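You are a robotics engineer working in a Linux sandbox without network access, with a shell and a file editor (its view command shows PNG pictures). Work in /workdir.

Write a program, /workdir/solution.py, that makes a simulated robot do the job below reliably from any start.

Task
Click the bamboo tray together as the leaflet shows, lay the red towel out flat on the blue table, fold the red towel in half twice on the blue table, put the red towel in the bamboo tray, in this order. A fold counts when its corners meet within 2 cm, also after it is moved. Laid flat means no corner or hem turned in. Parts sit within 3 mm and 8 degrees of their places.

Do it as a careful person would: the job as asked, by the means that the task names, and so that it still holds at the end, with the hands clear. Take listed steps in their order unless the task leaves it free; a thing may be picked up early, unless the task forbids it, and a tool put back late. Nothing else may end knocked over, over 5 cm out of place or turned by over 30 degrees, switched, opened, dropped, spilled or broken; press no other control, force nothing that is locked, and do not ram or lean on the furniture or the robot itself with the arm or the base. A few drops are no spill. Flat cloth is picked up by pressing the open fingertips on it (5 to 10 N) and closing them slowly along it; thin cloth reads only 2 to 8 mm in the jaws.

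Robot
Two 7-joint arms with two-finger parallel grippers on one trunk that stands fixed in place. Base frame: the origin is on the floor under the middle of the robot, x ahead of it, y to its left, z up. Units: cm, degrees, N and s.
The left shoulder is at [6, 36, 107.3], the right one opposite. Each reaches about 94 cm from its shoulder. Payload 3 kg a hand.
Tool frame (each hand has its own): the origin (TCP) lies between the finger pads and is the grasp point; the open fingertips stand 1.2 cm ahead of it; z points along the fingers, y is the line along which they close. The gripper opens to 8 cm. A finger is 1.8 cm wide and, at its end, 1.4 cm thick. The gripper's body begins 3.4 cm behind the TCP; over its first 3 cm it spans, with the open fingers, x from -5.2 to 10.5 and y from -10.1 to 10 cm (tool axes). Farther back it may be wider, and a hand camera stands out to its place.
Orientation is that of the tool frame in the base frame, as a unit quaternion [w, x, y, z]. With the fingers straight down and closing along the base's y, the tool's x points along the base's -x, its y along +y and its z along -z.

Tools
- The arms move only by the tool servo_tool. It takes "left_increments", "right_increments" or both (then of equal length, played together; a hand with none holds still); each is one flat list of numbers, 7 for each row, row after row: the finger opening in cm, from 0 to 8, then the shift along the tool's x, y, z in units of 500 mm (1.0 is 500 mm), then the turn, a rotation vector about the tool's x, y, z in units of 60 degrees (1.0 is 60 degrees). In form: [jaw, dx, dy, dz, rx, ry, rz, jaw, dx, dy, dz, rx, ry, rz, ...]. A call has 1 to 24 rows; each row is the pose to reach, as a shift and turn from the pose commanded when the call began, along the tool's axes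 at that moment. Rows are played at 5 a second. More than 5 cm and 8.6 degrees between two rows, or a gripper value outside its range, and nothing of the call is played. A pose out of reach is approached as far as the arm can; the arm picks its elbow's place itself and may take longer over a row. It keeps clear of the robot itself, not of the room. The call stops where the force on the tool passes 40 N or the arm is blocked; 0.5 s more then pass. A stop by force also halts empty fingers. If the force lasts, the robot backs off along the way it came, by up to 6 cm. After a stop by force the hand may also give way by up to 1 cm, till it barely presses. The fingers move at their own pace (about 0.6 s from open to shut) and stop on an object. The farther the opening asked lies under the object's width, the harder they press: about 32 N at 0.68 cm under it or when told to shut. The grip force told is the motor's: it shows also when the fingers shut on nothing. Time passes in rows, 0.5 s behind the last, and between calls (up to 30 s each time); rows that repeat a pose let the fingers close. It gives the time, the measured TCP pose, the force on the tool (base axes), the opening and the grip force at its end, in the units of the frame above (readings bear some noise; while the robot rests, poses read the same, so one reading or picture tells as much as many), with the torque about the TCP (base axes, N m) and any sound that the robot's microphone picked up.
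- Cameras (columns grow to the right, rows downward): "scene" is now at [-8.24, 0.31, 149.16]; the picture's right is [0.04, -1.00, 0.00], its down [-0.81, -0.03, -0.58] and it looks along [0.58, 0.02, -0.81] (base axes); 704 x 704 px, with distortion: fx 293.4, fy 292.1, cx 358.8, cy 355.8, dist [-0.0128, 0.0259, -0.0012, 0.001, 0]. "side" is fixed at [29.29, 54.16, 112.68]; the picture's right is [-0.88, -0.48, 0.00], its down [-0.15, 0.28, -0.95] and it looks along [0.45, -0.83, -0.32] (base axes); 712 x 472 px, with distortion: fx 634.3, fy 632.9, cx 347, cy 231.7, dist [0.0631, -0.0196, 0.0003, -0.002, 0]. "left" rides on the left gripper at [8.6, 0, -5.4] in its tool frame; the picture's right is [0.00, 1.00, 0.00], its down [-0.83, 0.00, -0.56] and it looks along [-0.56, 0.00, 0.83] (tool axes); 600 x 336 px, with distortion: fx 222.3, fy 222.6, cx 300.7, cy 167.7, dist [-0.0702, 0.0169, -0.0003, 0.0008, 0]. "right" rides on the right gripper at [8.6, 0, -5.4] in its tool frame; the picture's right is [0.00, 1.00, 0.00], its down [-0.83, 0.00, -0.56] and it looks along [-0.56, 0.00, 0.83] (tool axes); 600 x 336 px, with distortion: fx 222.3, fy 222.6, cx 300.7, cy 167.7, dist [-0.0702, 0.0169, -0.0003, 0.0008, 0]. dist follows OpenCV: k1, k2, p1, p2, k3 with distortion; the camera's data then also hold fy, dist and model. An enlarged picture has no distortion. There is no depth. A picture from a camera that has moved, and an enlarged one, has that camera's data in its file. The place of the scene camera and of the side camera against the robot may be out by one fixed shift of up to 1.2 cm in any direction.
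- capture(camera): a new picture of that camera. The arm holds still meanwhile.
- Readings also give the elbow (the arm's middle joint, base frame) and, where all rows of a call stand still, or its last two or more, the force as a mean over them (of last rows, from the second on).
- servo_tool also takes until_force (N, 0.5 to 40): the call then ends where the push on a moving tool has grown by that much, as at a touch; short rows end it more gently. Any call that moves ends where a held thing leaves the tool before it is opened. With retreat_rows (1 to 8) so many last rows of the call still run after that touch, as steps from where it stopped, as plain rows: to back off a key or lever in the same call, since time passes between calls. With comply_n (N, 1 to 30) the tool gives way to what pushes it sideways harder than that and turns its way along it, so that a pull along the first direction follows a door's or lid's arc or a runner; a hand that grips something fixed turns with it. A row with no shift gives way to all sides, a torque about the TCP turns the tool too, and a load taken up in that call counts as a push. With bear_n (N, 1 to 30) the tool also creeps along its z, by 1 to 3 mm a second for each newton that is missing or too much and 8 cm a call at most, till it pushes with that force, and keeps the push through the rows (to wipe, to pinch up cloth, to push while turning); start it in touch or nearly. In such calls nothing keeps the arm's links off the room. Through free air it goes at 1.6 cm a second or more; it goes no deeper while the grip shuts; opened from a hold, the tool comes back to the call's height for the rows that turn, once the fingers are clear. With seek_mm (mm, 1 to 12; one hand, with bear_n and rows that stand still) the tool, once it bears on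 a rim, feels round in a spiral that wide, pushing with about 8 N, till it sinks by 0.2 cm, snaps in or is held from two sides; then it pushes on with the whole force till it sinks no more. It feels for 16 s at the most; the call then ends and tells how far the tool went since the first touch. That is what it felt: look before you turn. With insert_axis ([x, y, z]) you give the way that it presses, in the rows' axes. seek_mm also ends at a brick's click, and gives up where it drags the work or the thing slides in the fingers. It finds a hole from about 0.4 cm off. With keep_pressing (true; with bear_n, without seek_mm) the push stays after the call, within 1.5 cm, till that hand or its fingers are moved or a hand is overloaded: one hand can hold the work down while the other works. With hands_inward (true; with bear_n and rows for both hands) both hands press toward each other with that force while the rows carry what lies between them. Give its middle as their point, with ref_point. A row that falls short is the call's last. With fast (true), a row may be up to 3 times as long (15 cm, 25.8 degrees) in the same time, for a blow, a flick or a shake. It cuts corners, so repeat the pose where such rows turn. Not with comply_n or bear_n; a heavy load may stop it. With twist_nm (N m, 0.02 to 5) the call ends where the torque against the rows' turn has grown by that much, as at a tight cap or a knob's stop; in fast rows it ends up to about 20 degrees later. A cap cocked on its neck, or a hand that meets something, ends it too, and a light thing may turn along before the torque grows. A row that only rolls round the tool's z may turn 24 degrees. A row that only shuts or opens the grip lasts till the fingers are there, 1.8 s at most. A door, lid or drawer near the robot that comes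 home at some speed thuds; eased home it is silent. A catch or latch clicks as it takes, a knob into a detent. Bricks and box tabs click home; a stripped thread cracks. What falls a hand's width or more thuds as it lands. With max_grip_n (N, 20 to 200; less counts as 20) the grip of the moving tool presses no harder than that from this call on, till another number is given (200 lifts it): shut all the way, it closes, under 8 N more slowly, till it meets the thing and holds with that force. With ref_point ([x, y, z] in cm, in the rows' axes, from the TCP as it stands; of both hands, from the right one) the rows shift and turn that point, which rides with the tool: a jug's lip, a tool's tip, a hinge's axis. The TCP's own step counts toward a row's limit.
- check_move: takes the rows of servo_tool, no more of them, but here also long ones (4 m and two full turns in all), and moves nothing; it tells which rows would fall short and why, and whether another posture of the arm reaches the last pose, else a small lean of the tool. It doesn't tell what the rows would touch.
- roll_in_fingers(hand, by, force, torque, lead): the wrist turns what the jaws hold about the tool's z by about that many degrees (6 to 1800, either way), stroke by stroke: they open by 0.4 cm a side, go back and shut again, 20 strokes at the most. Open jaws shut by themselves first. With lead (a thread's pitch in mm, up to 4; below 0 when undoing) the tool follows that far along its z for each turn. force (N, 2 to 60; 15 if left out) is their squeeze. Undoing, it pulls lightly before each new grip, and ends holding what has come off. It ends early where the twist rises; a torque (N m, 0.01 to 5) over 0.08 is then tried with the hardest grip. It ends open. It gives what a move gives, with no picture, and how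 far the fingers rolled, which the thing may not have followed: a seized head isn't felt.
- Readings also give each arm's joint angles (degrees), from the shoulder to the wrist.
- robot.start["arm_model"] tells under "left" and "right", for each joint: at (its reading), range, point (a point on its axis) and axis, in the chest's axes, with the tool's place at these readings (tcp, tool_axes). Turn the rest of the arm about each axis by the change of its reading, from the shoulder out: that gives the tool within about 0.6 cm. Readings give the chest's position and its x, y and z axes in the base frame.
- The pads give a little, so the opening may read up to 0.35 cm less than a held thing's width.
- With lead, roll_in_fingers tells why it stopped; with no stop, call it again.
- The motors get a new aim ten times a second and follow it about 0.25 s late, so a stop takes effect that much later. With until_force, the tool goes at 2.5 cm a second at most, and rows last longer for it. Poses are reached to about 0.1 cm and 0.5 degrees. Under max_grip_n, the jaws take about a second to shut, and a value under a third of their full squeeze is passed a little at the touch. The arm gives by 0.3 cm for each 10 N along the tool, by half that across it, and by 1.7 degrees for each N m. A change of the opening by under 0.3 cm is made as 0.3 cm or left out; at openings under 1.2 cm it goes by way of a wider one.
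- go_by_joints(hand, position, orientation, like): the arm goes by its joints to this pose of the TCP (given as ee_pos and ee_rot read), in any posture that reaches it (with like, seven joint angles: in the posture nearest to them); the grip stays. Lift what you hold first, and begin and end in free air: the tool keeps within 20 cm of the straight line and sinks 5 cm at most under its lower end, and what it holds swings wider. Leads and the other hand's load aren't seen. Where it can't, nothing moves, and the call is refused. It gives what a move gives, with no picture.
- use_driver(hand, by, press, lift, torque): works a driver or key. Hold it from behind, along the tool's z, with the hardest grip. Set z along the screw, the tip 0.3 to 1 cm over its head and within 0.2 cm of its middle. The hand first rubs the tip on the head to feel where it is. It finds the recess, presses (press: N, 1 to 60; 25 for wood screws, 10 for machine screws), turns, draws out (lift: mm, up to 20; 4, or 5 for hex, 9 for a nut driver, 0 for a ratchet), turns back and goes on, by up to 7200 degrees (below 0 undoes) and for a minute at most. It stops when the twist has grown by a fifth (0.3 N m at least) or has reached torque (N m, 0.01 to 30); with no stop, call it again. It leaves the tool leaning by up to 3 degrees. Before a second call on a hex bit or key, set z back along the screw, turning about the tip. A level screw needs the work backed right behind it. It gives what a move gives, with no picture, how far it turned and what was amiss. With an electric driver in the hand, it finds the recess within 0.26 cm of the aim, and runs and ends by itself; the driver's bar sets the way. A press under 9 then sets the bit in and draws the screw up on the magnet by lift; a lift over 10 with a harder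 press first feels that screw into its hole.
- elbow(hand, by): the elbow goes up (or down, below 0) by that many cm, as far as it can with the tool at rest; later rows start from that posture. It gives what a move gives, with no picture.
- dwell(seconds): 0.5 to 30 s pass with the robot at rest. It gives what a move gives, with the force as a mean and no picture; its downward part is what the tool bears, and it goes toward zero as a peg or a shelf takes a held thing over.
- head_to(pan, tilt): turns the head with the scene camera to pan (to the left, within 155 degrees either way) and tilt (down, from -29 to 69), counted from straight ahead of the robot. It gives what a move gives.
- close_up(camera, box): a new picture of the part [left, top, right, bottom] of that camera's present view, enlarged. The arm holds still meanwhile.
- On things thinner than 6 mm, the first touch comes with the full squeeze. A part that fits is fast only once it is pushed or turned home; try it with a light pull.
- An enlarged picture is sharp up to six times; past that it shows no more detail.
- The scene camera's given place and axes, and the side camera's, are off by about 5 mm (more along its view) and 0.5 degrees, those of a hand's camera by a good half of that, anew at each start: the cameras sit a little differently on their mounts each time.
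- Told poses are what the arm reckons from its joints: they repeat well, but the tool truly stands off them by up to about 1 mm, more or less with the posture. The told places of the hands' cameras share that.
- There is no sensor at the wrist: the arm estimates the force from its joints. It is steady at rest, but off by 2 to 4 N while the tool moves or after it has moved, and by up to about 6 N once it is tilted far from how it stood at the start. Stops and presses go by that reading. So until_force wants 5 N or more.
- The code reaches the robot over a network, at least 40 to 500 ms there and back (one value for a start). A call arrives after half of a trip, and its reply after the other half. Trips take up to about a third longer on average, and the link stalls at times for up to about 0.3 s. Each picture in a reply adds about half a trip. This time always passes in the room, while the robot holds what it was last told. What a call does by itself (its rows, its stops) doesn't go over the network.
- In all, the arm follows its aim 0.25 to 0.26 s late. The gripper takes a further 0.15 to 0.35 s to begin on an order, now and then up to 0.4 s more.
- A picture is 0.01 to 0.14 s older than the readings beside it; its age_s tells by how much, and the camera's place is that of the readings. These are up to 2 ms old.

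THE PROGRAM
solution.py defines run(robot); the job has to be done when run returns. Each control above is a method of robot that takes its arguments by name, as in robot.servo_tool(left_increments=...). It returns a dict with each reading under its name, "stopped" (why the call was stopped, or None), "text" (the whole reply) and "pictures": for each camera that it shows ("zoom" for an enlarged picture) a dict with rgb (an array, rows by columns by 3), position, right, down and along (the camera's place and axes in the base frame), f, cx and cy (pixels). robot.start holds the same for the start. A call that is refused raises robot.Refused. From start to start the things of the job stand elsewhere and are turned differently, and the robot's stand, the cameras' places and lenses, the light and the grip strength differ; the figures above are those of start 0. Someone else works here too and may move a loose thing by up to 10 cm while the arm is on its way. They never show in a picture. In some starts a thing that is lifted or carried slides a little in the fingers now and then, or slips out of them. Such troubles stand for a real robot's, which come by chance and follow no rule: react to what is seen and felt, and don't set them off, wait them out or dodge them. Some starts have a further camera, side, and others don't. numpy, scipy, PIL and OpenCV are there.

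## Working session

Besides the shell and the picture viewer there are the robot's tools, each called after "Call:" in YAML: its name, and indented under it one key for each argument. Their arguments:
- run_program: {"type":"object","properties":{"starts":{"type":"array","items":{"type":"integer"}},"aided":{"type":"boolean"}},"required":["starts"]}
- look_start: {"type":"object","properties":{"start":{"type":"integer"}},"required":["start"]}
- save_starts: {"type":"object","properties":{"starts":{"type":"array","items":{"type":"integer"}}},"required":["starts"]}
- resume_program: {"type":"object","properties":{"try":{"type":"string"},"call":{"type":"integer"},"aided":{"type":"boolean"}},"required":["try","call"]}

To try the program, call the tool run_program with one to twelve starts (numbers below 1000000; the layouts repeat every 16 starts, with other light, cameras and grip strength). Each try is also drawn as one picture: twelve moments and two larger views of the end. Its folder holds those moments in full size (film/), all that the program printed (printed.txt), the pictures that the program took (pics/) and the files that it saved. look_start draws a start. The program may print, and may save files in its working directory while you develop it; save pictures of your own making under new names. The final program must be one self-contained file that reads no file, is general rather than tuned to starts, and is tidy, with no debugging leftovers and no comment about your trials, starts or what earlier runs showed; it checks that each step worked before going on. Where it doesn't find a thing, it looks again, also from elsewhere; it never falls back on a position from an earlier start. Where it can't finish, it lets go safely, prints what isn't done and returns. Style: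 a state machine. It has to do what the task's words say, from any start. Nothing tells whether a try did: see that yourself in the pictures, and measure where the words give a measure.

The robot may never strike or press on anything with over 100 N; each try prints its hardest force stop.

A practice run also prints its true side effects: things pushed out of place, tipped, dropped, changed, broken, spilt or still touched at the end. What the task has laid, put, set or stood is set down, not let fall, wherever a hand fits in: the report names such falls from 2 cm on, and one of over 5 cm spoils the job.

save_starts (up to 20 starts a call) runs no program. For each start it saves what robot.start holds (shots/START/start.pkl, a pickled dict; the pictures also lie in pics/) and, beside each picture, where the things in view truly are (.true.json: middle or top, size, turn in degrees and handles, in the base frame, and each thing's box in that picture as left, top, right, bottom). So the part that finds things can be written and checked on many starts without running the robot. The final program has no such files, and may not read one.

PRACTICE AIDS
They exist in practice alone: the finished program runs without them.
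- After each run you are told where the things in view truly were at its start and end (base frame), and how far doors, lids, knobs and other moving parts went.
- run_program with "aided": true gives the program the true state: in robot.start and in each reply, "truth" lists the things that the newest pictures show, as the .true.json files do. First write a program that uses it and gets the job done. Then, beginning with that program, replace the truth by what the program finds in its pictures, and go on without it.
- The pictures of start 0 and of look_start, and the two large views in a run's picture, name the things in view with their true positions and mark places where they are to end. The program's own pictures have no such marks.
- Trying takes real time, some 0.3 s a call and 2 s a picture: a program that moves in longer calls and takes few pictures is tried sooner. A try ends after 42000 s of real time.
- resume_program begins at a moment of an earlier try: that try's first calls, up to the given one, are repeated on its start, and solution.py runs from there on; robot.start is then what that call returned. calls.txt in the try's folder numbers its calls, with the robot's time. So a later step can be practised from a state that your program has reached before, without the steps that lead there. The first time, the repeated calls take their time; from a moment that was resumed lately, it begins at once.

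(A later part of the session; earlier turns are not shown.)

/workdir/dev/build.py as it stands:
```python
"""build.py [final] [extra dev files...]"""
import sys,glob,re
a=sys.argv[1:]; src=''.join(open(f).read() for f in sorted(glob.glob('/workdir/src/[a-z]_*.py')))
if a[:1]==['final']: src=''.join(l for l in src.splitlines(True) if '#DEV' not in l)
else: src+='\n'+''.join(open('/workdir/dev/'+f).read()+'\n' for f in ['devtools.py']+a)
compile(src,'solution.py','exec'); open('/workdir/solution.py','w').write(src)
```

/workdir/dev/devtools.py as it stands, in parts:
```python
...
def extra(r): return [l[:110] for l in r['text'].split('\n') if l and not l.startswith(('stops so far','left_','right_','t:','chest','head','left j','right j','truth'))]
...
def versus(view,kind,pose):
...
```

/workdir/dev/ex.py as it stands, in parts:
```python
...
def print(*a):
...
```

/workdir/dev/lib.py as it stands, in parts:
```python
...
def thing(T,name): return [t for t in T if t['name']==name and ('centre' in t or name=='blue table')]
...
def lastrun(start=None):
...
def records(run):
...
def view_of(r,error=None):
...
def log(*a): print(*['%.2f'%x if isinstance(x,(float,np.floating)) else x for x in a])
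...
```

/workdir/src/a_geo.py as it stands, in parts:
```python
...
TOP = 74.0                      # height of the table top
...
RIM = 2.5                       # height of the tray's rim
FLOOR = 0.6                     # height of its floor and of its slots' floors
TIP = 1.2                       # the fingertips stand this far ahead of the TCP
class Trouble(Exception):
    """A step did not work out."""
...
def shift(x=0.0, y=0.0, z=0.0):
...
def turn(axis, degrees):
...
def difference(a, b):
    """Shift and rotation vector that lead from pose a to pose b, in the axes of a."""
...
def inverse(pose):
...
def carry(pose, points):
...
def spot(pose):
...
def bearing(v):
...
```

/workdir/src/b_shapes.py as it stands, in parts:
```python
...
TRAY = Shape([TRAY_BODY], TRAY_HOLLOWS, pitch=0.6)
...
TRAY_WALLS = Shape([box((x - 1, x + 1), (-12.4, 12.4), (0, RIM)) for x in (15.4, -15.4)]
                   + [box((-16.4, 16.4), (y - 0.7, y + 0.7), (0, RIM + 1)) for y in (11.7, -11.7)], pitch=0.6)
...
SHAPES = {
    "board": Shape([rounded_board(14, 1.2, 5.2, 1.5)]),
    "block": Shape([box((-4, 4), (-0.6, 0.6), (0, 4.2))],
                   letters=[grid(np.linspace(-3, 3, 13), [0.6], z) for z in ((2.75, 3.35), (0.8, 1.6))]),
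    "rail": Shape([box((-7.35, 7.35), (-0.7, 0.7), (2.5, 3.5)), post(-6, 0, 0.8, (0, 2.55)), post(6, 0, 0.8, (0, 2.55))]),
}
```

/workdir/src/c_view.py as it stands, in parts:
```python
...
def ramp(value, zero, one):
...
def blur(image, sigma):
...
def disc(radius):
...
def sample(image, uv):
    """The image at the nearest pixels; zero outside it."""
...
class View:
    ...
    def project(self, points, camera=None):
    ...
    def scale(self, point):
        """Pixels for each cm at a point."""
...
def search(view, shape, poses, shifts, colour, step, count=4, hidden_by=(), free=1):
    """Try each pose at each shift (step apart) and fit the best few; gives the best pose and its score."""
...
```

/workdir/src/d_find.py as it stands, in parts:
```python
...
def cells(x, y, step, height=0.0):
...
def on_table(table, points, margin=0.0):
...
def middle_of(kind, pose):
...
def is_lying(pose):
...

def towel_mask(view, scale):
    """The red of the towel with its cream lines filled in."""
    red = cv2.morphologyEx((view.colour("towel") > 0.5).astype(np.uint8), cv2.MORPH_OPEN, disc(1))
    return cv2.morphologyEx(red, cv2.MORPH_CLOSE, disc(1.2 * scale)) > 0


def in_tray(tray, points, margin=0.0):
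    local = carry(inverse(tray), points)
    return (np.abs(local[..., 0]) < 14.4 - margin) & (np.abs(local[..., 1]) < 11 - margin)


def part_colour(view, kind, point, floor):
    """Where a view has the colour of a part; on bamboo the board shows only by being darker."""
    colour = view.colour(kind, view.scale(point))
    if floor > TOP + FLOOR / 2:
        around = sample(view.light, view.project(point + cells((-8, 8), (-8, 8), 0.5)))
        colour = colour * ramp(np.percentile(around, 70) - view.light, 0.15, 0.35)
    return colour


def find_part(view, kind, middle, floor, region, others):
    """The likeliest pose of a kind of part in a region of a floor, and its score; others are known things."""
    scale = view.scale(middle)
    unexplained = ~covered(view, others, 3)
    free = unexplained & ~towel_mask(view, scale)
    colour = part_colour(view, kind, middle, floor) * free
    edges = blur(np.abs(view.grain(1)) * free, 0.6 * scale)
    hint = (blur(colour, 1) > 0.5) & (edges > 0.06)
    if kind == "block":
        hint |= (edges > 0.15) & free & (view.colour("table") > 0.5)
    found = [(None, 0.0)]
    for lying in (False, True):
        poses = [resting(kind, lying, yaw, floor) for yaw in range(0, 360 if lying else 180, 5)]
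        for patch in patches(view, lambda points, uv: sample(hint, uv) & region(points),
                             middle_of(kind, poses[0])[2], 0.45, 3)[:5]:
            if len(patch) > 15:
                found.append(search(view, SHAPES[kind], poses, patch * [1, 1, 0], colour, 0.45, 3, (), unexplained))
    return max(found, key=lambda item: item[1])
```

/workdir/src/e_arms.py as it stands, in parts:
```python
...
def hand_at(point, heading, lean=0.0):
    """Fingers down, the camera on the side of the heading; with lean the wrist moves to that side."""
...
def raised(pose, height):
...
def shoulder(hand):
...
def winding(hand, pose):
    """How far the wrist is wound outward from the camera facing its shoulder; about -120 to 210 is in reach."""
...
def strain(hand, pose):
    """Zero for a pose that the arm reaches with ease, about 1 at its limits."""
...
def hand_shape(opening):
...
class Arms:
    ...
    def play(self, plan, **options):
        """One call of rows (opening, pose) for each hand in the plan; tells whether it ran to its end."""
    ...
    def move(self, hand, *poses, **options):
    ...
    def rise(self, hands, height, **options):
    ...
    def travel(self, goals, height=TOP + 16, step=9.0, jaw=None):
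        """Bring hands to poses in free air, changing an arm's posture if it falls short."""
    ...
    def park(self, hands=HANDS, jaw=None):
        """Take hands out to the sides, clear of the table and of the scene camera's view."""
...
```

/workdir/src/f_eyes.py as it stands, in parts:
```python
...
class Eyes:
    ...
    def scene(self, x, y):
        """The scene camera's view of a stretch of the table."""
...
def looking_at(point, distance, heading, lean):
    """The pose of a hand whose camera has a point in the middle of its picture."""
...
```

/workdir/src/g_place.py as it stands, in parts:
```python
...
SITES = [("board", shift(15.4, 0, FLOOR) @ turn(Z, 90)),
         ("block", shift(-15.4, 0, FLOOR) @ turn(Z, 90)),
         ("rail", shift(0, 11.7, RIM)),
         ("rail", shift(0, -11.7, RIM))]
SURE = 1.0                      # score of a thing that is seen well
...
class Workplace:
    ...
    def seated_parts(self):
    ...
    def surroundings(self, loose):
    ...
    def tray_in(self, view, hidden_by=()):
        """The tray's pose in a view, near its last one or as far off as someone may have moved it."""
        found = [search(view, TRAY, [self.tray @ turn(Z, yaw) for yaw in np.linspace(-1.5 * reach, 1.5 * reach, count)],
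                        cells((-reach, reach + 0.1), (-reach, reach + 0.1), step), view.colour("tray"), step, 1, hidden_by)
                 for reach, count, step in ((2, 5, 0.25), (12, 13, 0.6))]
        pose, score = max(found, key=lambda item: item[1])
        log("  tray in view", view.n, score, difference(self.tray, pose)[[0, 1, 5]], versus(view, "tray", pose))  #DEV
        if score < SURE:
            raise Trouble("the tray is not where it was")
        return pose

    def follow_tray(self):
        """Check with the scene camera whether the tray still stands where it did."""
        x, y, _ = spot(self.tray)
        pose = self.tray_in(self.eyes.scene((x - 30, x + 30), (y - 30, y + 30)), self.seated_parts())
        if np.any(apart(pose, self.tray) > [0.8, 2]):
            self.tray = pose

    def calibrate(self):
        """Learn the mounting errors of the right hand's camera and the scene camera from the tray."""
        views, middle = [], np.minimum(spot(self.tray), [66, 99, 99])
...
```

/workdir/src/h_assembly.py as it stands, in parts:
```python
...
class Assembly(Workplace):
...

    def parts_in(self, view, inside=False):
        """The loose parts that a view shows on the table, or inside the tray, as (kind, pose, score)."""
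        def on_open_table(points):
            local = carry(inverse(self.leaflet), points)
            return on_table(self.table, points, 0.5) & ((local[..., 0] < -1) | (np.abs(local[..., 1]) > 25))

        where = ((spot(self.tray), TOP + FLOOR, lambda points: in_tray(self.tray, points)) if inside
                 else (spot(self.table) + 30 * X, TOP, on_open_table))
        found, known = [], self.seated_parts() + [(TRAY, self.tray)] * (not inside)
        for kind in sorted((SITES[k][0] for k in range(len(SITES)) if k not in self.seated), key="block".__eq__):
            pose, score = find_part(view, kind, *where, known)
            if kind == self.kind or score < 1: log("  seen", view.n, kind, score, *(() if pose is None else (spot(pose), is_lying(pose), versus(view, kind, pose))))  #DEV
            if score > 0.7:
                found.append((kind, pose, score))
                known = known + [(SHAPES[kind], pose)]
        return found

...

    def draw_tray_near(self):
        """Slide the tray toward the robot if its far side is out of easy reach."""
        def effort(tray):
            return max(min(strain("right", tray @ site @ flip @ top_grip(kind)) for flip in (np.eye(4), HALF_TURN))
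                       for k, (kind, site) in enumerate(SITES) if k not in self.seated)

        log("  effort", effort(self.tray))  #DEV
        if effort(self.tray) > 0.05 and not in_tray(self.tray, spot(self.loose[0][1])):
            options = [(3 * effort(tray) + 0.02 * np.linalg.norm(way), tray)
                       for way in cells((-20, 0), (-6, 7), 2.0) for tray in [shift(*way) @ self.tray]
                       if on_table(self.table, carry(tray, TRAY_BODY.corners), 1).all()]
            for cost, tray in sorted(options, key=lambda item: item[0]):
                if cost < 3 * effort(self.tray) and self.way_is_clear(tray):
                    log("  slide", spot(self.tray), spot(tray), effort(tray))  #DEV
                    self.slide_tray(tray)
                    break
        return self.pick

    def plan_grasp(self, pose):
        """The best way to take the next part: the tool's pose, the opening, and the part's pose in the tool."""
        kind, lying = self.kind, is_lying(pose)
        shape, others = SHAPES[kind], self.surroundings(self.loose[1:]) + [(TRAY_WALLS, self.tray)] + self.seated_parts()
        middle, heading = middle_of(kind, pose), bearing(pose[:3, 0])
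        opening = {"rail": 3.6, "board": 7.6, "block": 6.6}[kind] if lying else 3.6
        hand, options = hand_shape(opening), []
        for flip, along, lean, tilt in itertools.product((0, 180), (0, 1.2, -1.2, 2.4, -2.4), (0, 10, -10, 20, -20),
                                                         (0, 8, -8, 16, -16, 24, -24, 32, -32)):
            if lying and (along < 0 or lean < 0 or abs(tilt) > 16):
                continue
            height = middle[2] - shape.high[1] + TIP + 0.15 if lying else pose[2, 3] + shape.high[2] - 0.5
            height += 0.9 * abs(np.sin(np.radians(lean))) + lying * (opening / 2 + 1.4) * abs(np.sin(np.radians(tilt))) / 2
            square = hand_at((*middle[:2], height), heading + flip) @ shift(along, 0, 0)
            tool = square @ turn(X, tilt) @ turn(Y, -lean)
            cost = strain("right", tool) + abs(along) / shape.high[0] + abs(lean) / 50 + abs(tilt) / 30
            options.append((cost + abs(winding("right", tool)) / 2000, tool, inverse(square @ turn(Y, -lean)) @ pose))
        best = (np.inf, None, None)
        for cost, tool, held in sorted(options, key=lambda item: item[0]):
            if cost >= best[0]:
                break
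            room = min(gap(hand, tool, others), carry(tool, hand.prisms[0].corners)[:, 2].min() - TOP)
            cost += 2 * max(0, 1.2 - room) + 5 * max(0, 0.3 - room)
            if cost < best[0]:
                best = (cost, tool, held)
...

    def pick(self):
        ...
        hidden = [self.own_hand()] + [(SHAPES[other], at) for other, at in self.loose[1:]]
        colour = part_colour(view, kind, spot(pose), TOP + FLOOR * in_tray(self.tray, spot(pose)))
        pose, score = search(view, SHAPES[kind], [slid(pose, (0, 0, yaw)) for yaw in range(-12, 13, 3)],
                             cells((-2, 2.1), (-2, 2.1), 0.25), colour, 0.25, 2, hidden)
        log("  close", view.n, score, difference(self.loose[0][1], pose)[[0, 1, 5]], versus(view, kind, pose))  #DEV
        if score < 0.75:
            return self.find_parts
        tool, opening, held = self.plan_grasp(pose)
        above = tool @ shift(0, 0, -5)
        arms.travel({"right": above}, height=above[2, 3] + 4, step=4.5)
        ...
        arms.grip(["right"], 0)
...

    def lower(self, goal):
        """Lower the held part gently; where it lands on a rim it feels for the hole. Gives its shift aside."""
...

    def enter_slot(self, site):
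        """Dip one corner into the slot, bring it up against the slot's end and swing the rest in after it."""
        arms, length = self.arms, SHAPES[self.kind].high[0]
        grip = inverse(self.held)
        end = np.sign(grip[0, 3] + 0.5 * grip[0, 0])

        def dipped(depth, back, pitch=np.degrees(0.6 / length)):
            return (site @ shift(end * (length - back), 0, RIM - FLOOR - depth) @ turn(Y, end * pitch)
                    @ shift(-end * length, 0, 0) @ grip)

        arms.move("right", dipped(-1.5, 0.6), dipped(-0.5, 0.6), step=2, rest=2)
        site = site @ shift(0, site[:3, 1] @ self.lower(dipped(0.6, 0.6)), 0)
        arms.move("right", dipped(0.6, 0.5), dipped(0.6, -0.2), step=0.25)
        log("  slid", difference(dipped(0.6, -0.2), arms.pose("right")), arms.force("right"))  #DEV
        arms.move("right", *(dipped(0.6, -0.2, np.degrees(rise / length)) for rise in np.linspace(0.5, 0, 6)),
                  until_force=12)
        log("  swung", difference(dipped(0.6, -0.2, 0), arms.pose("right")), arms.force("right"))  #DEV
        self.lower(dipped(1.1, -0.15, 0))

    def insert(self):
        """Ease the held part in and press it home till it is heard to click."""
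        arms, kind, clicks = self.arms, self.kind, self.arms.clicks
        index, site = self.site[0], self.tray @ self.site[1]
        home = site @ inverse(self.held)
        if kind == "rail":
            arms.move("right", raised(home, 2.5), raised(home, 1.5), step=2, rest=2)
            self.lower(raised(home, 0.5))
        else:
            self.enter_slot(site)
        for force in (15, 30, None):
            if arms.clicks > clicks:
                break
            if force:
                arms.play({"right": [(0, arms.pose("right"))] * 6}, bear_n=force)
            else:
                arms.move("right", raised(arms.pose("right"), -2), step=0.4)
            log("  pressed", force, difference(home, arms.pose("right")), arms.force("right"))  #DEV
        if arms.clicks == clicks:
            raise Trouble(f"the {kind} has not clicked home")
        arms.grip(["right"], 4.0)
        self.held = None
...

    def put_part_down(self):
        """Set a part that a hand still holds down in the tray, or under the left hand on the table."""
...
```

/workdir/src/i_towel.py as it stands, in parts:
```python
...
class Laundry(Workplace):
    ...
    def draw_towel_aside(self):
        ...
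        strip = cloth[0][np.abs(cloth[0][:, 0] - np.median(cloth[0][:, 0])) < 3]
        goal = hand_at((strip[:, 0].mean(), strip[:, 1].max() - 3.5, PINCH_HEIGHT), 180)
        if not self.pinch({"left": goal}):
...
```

```bash
cd /workdir && cat > dev/ed.py <<'E'
def sub(f,a,b):
    f='/workdir/src/'+f; s=open(f).read(); assert s.count(a)==1,(f,s.count(a),a); open(f,'w').write(s.replace(a,b))
def between(f,a,b,new):
    f='/workdir/src/'+f; s=open(f).read(); i=s.index(a); j=s.index(b,i+1) if b else len(s); open(f,'w').write(s[:i]+new+s[j:])
E
cd dev && python3 - <<'E'
from ed import *
between('d_find.py','def towel_mask','def in_tray','''def towel_mask(view, scale):
    """The red of the towel and the cream lines in it, but not dark things that lie on it."""
    red = cv2.morphologyEx((view.colour("towel") > 0.5).astype(np.uint8), cv2.MORPH_OPEN, disc(1))
    around = blur(view.light * red, 2 * scale) / (blur(red.astype(np.float32), 2 * scale) + 1e-6)
    lines = (view.light > around + 0.1) | (view.colour("towel") > 0.2)
    return (cv2.morphologyEx(red, cv2.MORPH_CLOSE, disc(1.2 * scale)) > 0) & lines


''')
between('d_find.py','def part_colour','def find_part(','''def part_colour(view, kind, point, floor):
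    """Where a view has the colour of a part; in the tray, that is whatever differs from the bamboo."""
    if floor < TOP + FLOOR / 2:
        return view.colour(kind, view.scale(point))
    around = view.project(point + cells((-8, 8), (-8, 8), 0.5))
    red, light = (image - np.median(sample(image, around)) for image in (view.red, view.light))
    return ramp(2 * np.abs(red) + np.maximum(-light, 0), 0.2, 0.4)


''')
f='h_assembly.py'
between(f,'    def parts_in','    def draw_tray_near','''    def parts_in(self, view, inside):
        """The loose parts that a view shows on the table, or inside the tray, as (score, kind, pose)."""
        def on_open_table(points):
            local = carry(inverse(self.leaflet), points)
            return on_table(self.table, points, 0.5) & ((local[..., 0] < -1) | (np.abs(local[..., 1]) > 25))

        if inside:
            kinds, known = [self.kind], self.seated_parts()
            where = spot(self.tray), TOP + FLOOR, lambda points: in_tray(self.tray, points)
        else:
            kinds = sorted((kind for k, (kind, _) in enumerate(SITES) if k not in self.seated), key="block".__eq__)
            known = self.seated_parts() + [(TRAY, self.tray)]
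            where = spot(self.table) + 30 * X, TOP, on_open_table
        found = []
        for kind in kinds:
            pose, score = find_part(view, kind, *where, known)
            if score > 0.6 and (kind == self.kind or score < 1): log("  seen", view.n, kind, score, *(() if pose is None else (spot(pose), is_lying(pose), versus(view, kind, pose))))  #DEV
            if score > 0.7:
                red = sample(view.colour("towel"), view.project(carry(pose, SHAPES[kind].core))).mean()
                if red > 0.03: log("  red", red)  #DEV
                found.append((score * (red < 0.12), kind, pose))
                known = known + [(SHAPES[kind], pose)]
        return found

    def looks_for_parts(self):
        """Ever wider looks for the parts; each gives what it shows and the score that ends the search."""
        (x, y, _), front, middle = spot(self.tray), self.front, self.table[1, 3]
        yield self.parts_in(self.eyes.scene((front, front + 48), (middle - 36, middle + 26)), False), SURE
        yield self.parts_in(self.eyes.scene((x - 20, x + 20), (y - 20, y + 20)), True), SURE
        for aside in (-36, 36):
            yield self.parts_in(self.eyes.scene((front, front + 60), (middle + aside - 32, middle + aside + 32)), False), 1.1
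        for heading in (270, 200) if self.kind != "rail" else ():
            self.arms.travel({"right": looking_at((front + 26, middle - 6, TOP), 38, heading, 0)})
            yield self.parts_in(self.eyes.hand("right"), False), 1.15

    def find_parts(self):
        """Find the next part; if it shows nowhere, the towel may lie on it."""
        self.arms.park(jaw=8.0)
        self.follow_tray()
        seen, best = [], 0
        for found, enough in self.looks_for_parts():
            seen = sorted(seen + found, key=lambda item: (item[1] != self.kind, -item[0]))
            best = max([score for score, kind, _ in seen if kind == self.kind], default=0)
            if best > enough:
                break
        self.loose = []
        for _, kind, pose in seen:
            if all(np.linalg.norm(middle_of(kind, pose) - middle_of(*other)) > 2.5 for other in self.loose):
                self.loose.append((kind, pose))
        return self.draw_tray_near if best > (SURE if self.kind == "rail" else 0.8) else self.draw_towel_aside

''')
between(f,'    def plan_grasp','        best = (np.inf','''    def plan_grasp(self, pose, lift=0.0):
        """The best way to take the next part: the tool's pose, the opening, and the part's pose in the tool."""
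        kind, lying = self.kind, is_lying(pose)
        others = self.surroundings(self.loose[1:]) + [(TRAY_WALLS, self.tray)] + self.seated_parts()
        shape, middle, heading = SHAPES[kind], middle_of(kind, pose), bearing(pose[:3, 0])
        opening = {"rail": 3.6, "board": 7.2, "block": 6.2}[kind] if lying else 3.6
        height = middle[2] - shape.high[1] + TIP + 0.15 + lift if lying else pose[2, 3] + shape.high[2] - 0.5
        tilts = (0, 8, -8, 16, -16, 24, -24, 32, -32) if not lying else (0, 8, -8) if kind == "rail" else (0,)
        hand, options = hand_shape(opening), []
        for flip, along, lean, tilt in itertools.product((0, 180), (0, 1.2, -1.2, 2.4, -2.4), (0, 10, -10, 20, -20), tilts):
            if lying and (along < 0 or lean < 0):
                continue
            corner = 0.9 * abs(np.sin(np.radians(lean))) + lying * (opening / 2 + 1.4) * abs(np.sin(np.radians(tilt)))
            square = hand_at((*middle[:2], height + corner), heading + flip) @ shift(along, 0, 0)
            tool = square @ turn(X, tilt) @ turn(Y, -lean)
            cost = strain("right", tool) + abs(along) / shape.high[0] + abs(lean) / 50 + abs(tilt) / (30 - 20 * lying)
            options.append((cost + abs(winding("right", tool)) / 2000, tool, inverse(square @ turn(Y, -lean)) @ pose))
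''')
between(f,'        if score < 0.75:','        above = tool @','''        if score < SURE:
            near = spot(self.loose[0][1])
            other, merit = find_part(view, kind, near, floor, lambda points: np.linalg.norm(points - near, axis=-1) < 18,
                                     hidden + self.seated_parts() + [(TRAY, self.tray)] * (floor == TOP))
            log("  anew", merit, *(() if other is None else (spot(other), is_lying(other), versus(view, kind, other))))  #DEV
            if merit > max(SURE, score + 0.2):
                self.loose[0] = kind, other
                return self.pick
            if score < 0.75:
                return self.find_parts
        around = view.project(middle_of(kind, pose) + cells((-5, 5), (-5, 5), 0.5, -0.6))
        tool, opening, held = self.plan_grasp(pose, 0.35 * (sample(view.colour("towel"), around).mean() > 0.03))
''')
sub(f,'''        colour = part_colour(view, kind, spot(pose), TOP + FLOOR * in_tray(self.tray, spot(pose)))
''','''        floor = TOP + FLOOR * in_tray(self.tray, spot(pose))
        colour = part_colour(view, kind, spot(pose), floor)
''')
between(f,'    def lower(','    def put_part_down','''    def enter_slot(self, site):
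        """Dip one corner into the slot, bring it up against its side and its end, and swing the rest in after it."""
        arms, length, grip = self.arms, SHAPES[self.kind].high[0], inverse(self.held)
        end = np.sign(grip[0, 3] + 0.5 * grip[0, 0])
        side = np.sign(site[:3, 1] @ (shoulder("right") - spot(site)))

        def dipped(depth, back, aside, roll, rise=0.8):
            """The tool's pose with the leading corner that deep and that far from its place."""
            corner = np.array([end * length, side * 0.6, 0])
            return (site @ shift(*(corner + [-end * back, -side * aside, RIM - FLOOR - depth]))
                    @ turn(Y, end * np.degrees(rise / length)) @ turn(X, -side * roll) @ shift(*-corner) @ grip)

        arms.move("right", dipped(-1.5, 0.7, 0.3, 10), dipped(-0.4, 0.7, 0.3, 10), step=2, rest=2)
        arms.move("right", dipped(0.27, 0.7, 0.3, 10), dipped(0.3, 0.7, 0.3, 10), dipped(0.42, 0.7, -0.2, 10),
                  *(dipped(0.7 - roll / 40, 0.7, -0.15, roll) for roll in (8, 6, 4, 2, 0)),
                  dipped(0.7, -0.2, -0.05, 0), step=0.17)
        log("  slid", difference(dipped(0.7, -0.2, -0.05, 0), arms.pose("right")), arms.force("right"))  #DEV
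        arms.move("right", *(dipped(0.7, -0.2, -0.05, 0, rise) for rise in np.linspace(0.7, 0, 8)),
                  dipped(1.6, -0.1, -0.05, 0, 0), step=0.2, until_force=12)
        log("  swung", difference(dipped(1.6, -0.1, -0.05, 0, 0), arms.pose("right")), arms.force("right"))  #DEV
        arms.play({"right": [(0, arms.pose("right"))] * 5}, bear_n=12)

    def enter_pins(self, site):
        """Lower the rail's feet onto the pins, feeling round if they land on top, and press till it clicks."""
        arms, home, clicks = self.arms, site @ inverse(self.held), self.arms.clicks
        arms.move("right", raised(home, 2.5), raised(home, 1.5), step=2, rest=2)
        arms.move("right", raised(home, 0.55), step=0.2, until_force=5)
        log("  eased", difference(home, arms.pose("right")), arms.force("right"))  #DEV
        if arms.pose("right")[2, 3] > home[2, 3] + 0.68:
            arms.play({"right": [(0, arms.pose("right"))] * 3}, bear_n=10, seek_mm=3, insert_axis=(-home[2, :3]).tolist())
            log("  sought", difference(home, arms.pose("right")), arms.force("right"), extra(arms.reading))  #DEV
        for force in (12, 22, 30):
            if arms.clicks == clicks and arms.pose("right")[2, 3] < home[2, 3] + 0.75:
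                arms.play({"right": [(0, arms.pose("right"))] * 6}, bear_n=force)
                log("  pressed", force, difference(home, arms.pose("right")), arms.force("right"))  #DEV
        if arms.clicks == clicks and arms.pose("right")[2, 3] < home[2, 3] + 0.4:
            arms.move("right", raised(arms.pose("right"), -1.6), step=0.08)
            log("  forced", difference(home, arms.pose("right")), arms.force("right"))  #DEV
        if arms.clicks == clicks:
            raise Trouble("the rail has not clicked home")

    def insert(self):
        """Put the held part in, check that it is home and let go of it."""
        arms, kind = self.arms, self.kind
        index, site = self.site[0], self.tray @ self.site[1]
        if kind == "rail":
            self.enter_pins(site)
        else:
            self.enter_slot(site)
            log("  home", difference(site @ inverse(self.held), arms.pose("right")), arms.force("right"))  #DEV
            if abs(difference(site, arms.pose("right") @ self.held)[2]) > 0.35:
                raise Trouble(f"the {kind} has not gone down into its slot")
        arms.grip(["right"], 4.0)
        self.held = None
        self.seated.append(index)
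        arms.rise(["right"], 8)
        view = self.eyes.hand("right")  #DEV
        log("  seated", view.n, versus(view, kind, site), versus(view, "tray", self.tray))  #DEV
        return self.carry_on

''')
sub('i_towel.py','''        goal = hand_at((strip''','''        if strip[:, 1].min() > self.table[1, 3] + 20 or strip[:, 1].max() > self.table[1, 3] + 62:
            raise Trouble(f"the {self.kind} is not in sight")
        goal = hand_at((strip''')
E
cd .. && cat > dev/t20.py <<'E'
from lib import *
for s,n in ((97,12),(99,14),(107,12),(109,16),(111,14)):
    r=records(lastrun(s))[n+2]; v=view_of(r); t=thing(r['truth'],'bamboo tray')[0]; tray=shift(*t['centre'][:2],TOP)@turn(Z,t['yaw']+90)
    p,sc=find_part(v,'board',spot(tray),TOP+FLOOR,lambda P:in_tray(tray,P),[]); print(s,sc,versus(v,'board',p))
E
python3 dev/t20.py; sed -n 1,40p dev/t10.py
```

```text
97 0.9936102045999234 err [ 0.08  0.18 -0.  ] yaw -0.7 tilt 0/0.0
99 0.9581298393642482 err [-0.18 -0.02 -0.  ] yaw -2.4 tilt 0/0.0
107 1.343894449656093 err [ 0.02 -0.05 -0.  ] yaw 0.5 tilt 0/0.0
109 1.4406990817686935 err [ 0.01  0.06 -0.  ] yaw 0.3 tilt 0/0.0
111 1.0948328163878838 err [-0.02  0.1  -0.  ] yaw -0.4 tilt 0/0.0
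from lib import *
import time,pickle
cal=pickle.load(open('cal.pkl','rb')); ims=[]; S={}
def err(kind,P,T):
    c=carry(P,(SHAPES[kind].low+SHAPES[kind].high)/2); t=min(thing(T,NAMES[kind]),key=lambda t:np.linalg.norm(t['centre']-c))
    return np.r_[np.linalg.norm((c-t['centre'])[:2]),wrap(bearing(P[:,0])-t['yaw']-90*(kind=='rail'),0,180)],is_lying(P)==(t['tilt']>45)
for i in (list(map(int,sys.argv[1:])) or IDS):
    D,T=load(i); t0=time.time(); v=View(D['wide'],np.zeros(6)); e,tr,tint=cal[i]
    tb,s=find_table(v)
    n,q=fit(lambda n:[(v,v.told@motion(n[:6]),TRAY,tr,()),(v,v.told@motion(n[:6]),TABLE,slid(tb,n[6:]),())],np.array([.9,.9,.9,.5,.5,.5,2,2,.2]),(8,5,3,2,1.5))
    tb=slid(tb,n[6:]); v=View(D['wide'],n[:6]); lf,s=find_leaflet(v,tb); tt=np.array(thing(T,'blue table')[0]['top'])-[36.2,0,0]
    S[i]=(n[:6],tb,lf,v.tint)
    out=[i]
    v=View(D['parts'],n[:6],v.tint); known=[(TRAY,tr)]; items=[]
    for kind in('board','rail','rail','block'):
        P,s=find_part(v,kind,tb,lf,known+items); out.append('|'+kind)
        if P is None: continue
        d,ok=err(kind,P,T); out.append('%.2f(%s)'%(s,'%.1f,%.0f'%tuple(d) if ok and d[0]<2 else 'X'))
        if s>.75: items.append((SHAPES[kind],P))
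        if i%8==0 or 1: out.append('[%.2f]'%find_part(v,kind,tb,lf,known+items)[1]) if kind=='block' and s>.75 else 0
    print(*out,'%.0fs'%(time.time()-t0)); ims.append(draw(v,items)[100:500,100:600])
mont(ims,"m.png",3,500)
```

```bash
cd /workdir && ls && wc -l src/* && python3 dev/build.py x1.py && wc -l solution.py && cat x1.py dev/x1.py 2>/dev/null | head -40
```

```text
dev
pics
runs
shots
solution.py
src
start0
   94 src/a_geo.py
  107 src/b_shapes.py
  214 src/c_view.py
  108 src/d_find.py
  163 src/e_arms.py
   39 src/f_eyes.py
  132 src/g_place.py
  326 src/h_assembly.py
   53 src/i_towel.py
   44 src/z_job.py
 1280 total
1318 solution.py
def run(robot):
    import time
    t=time.time()
    try: Job(robot).work()
    except Exception as e: log(traceback.format_exc()[-700:])
    log('END real',time.time()-t,'cpu',time.process_time())
```

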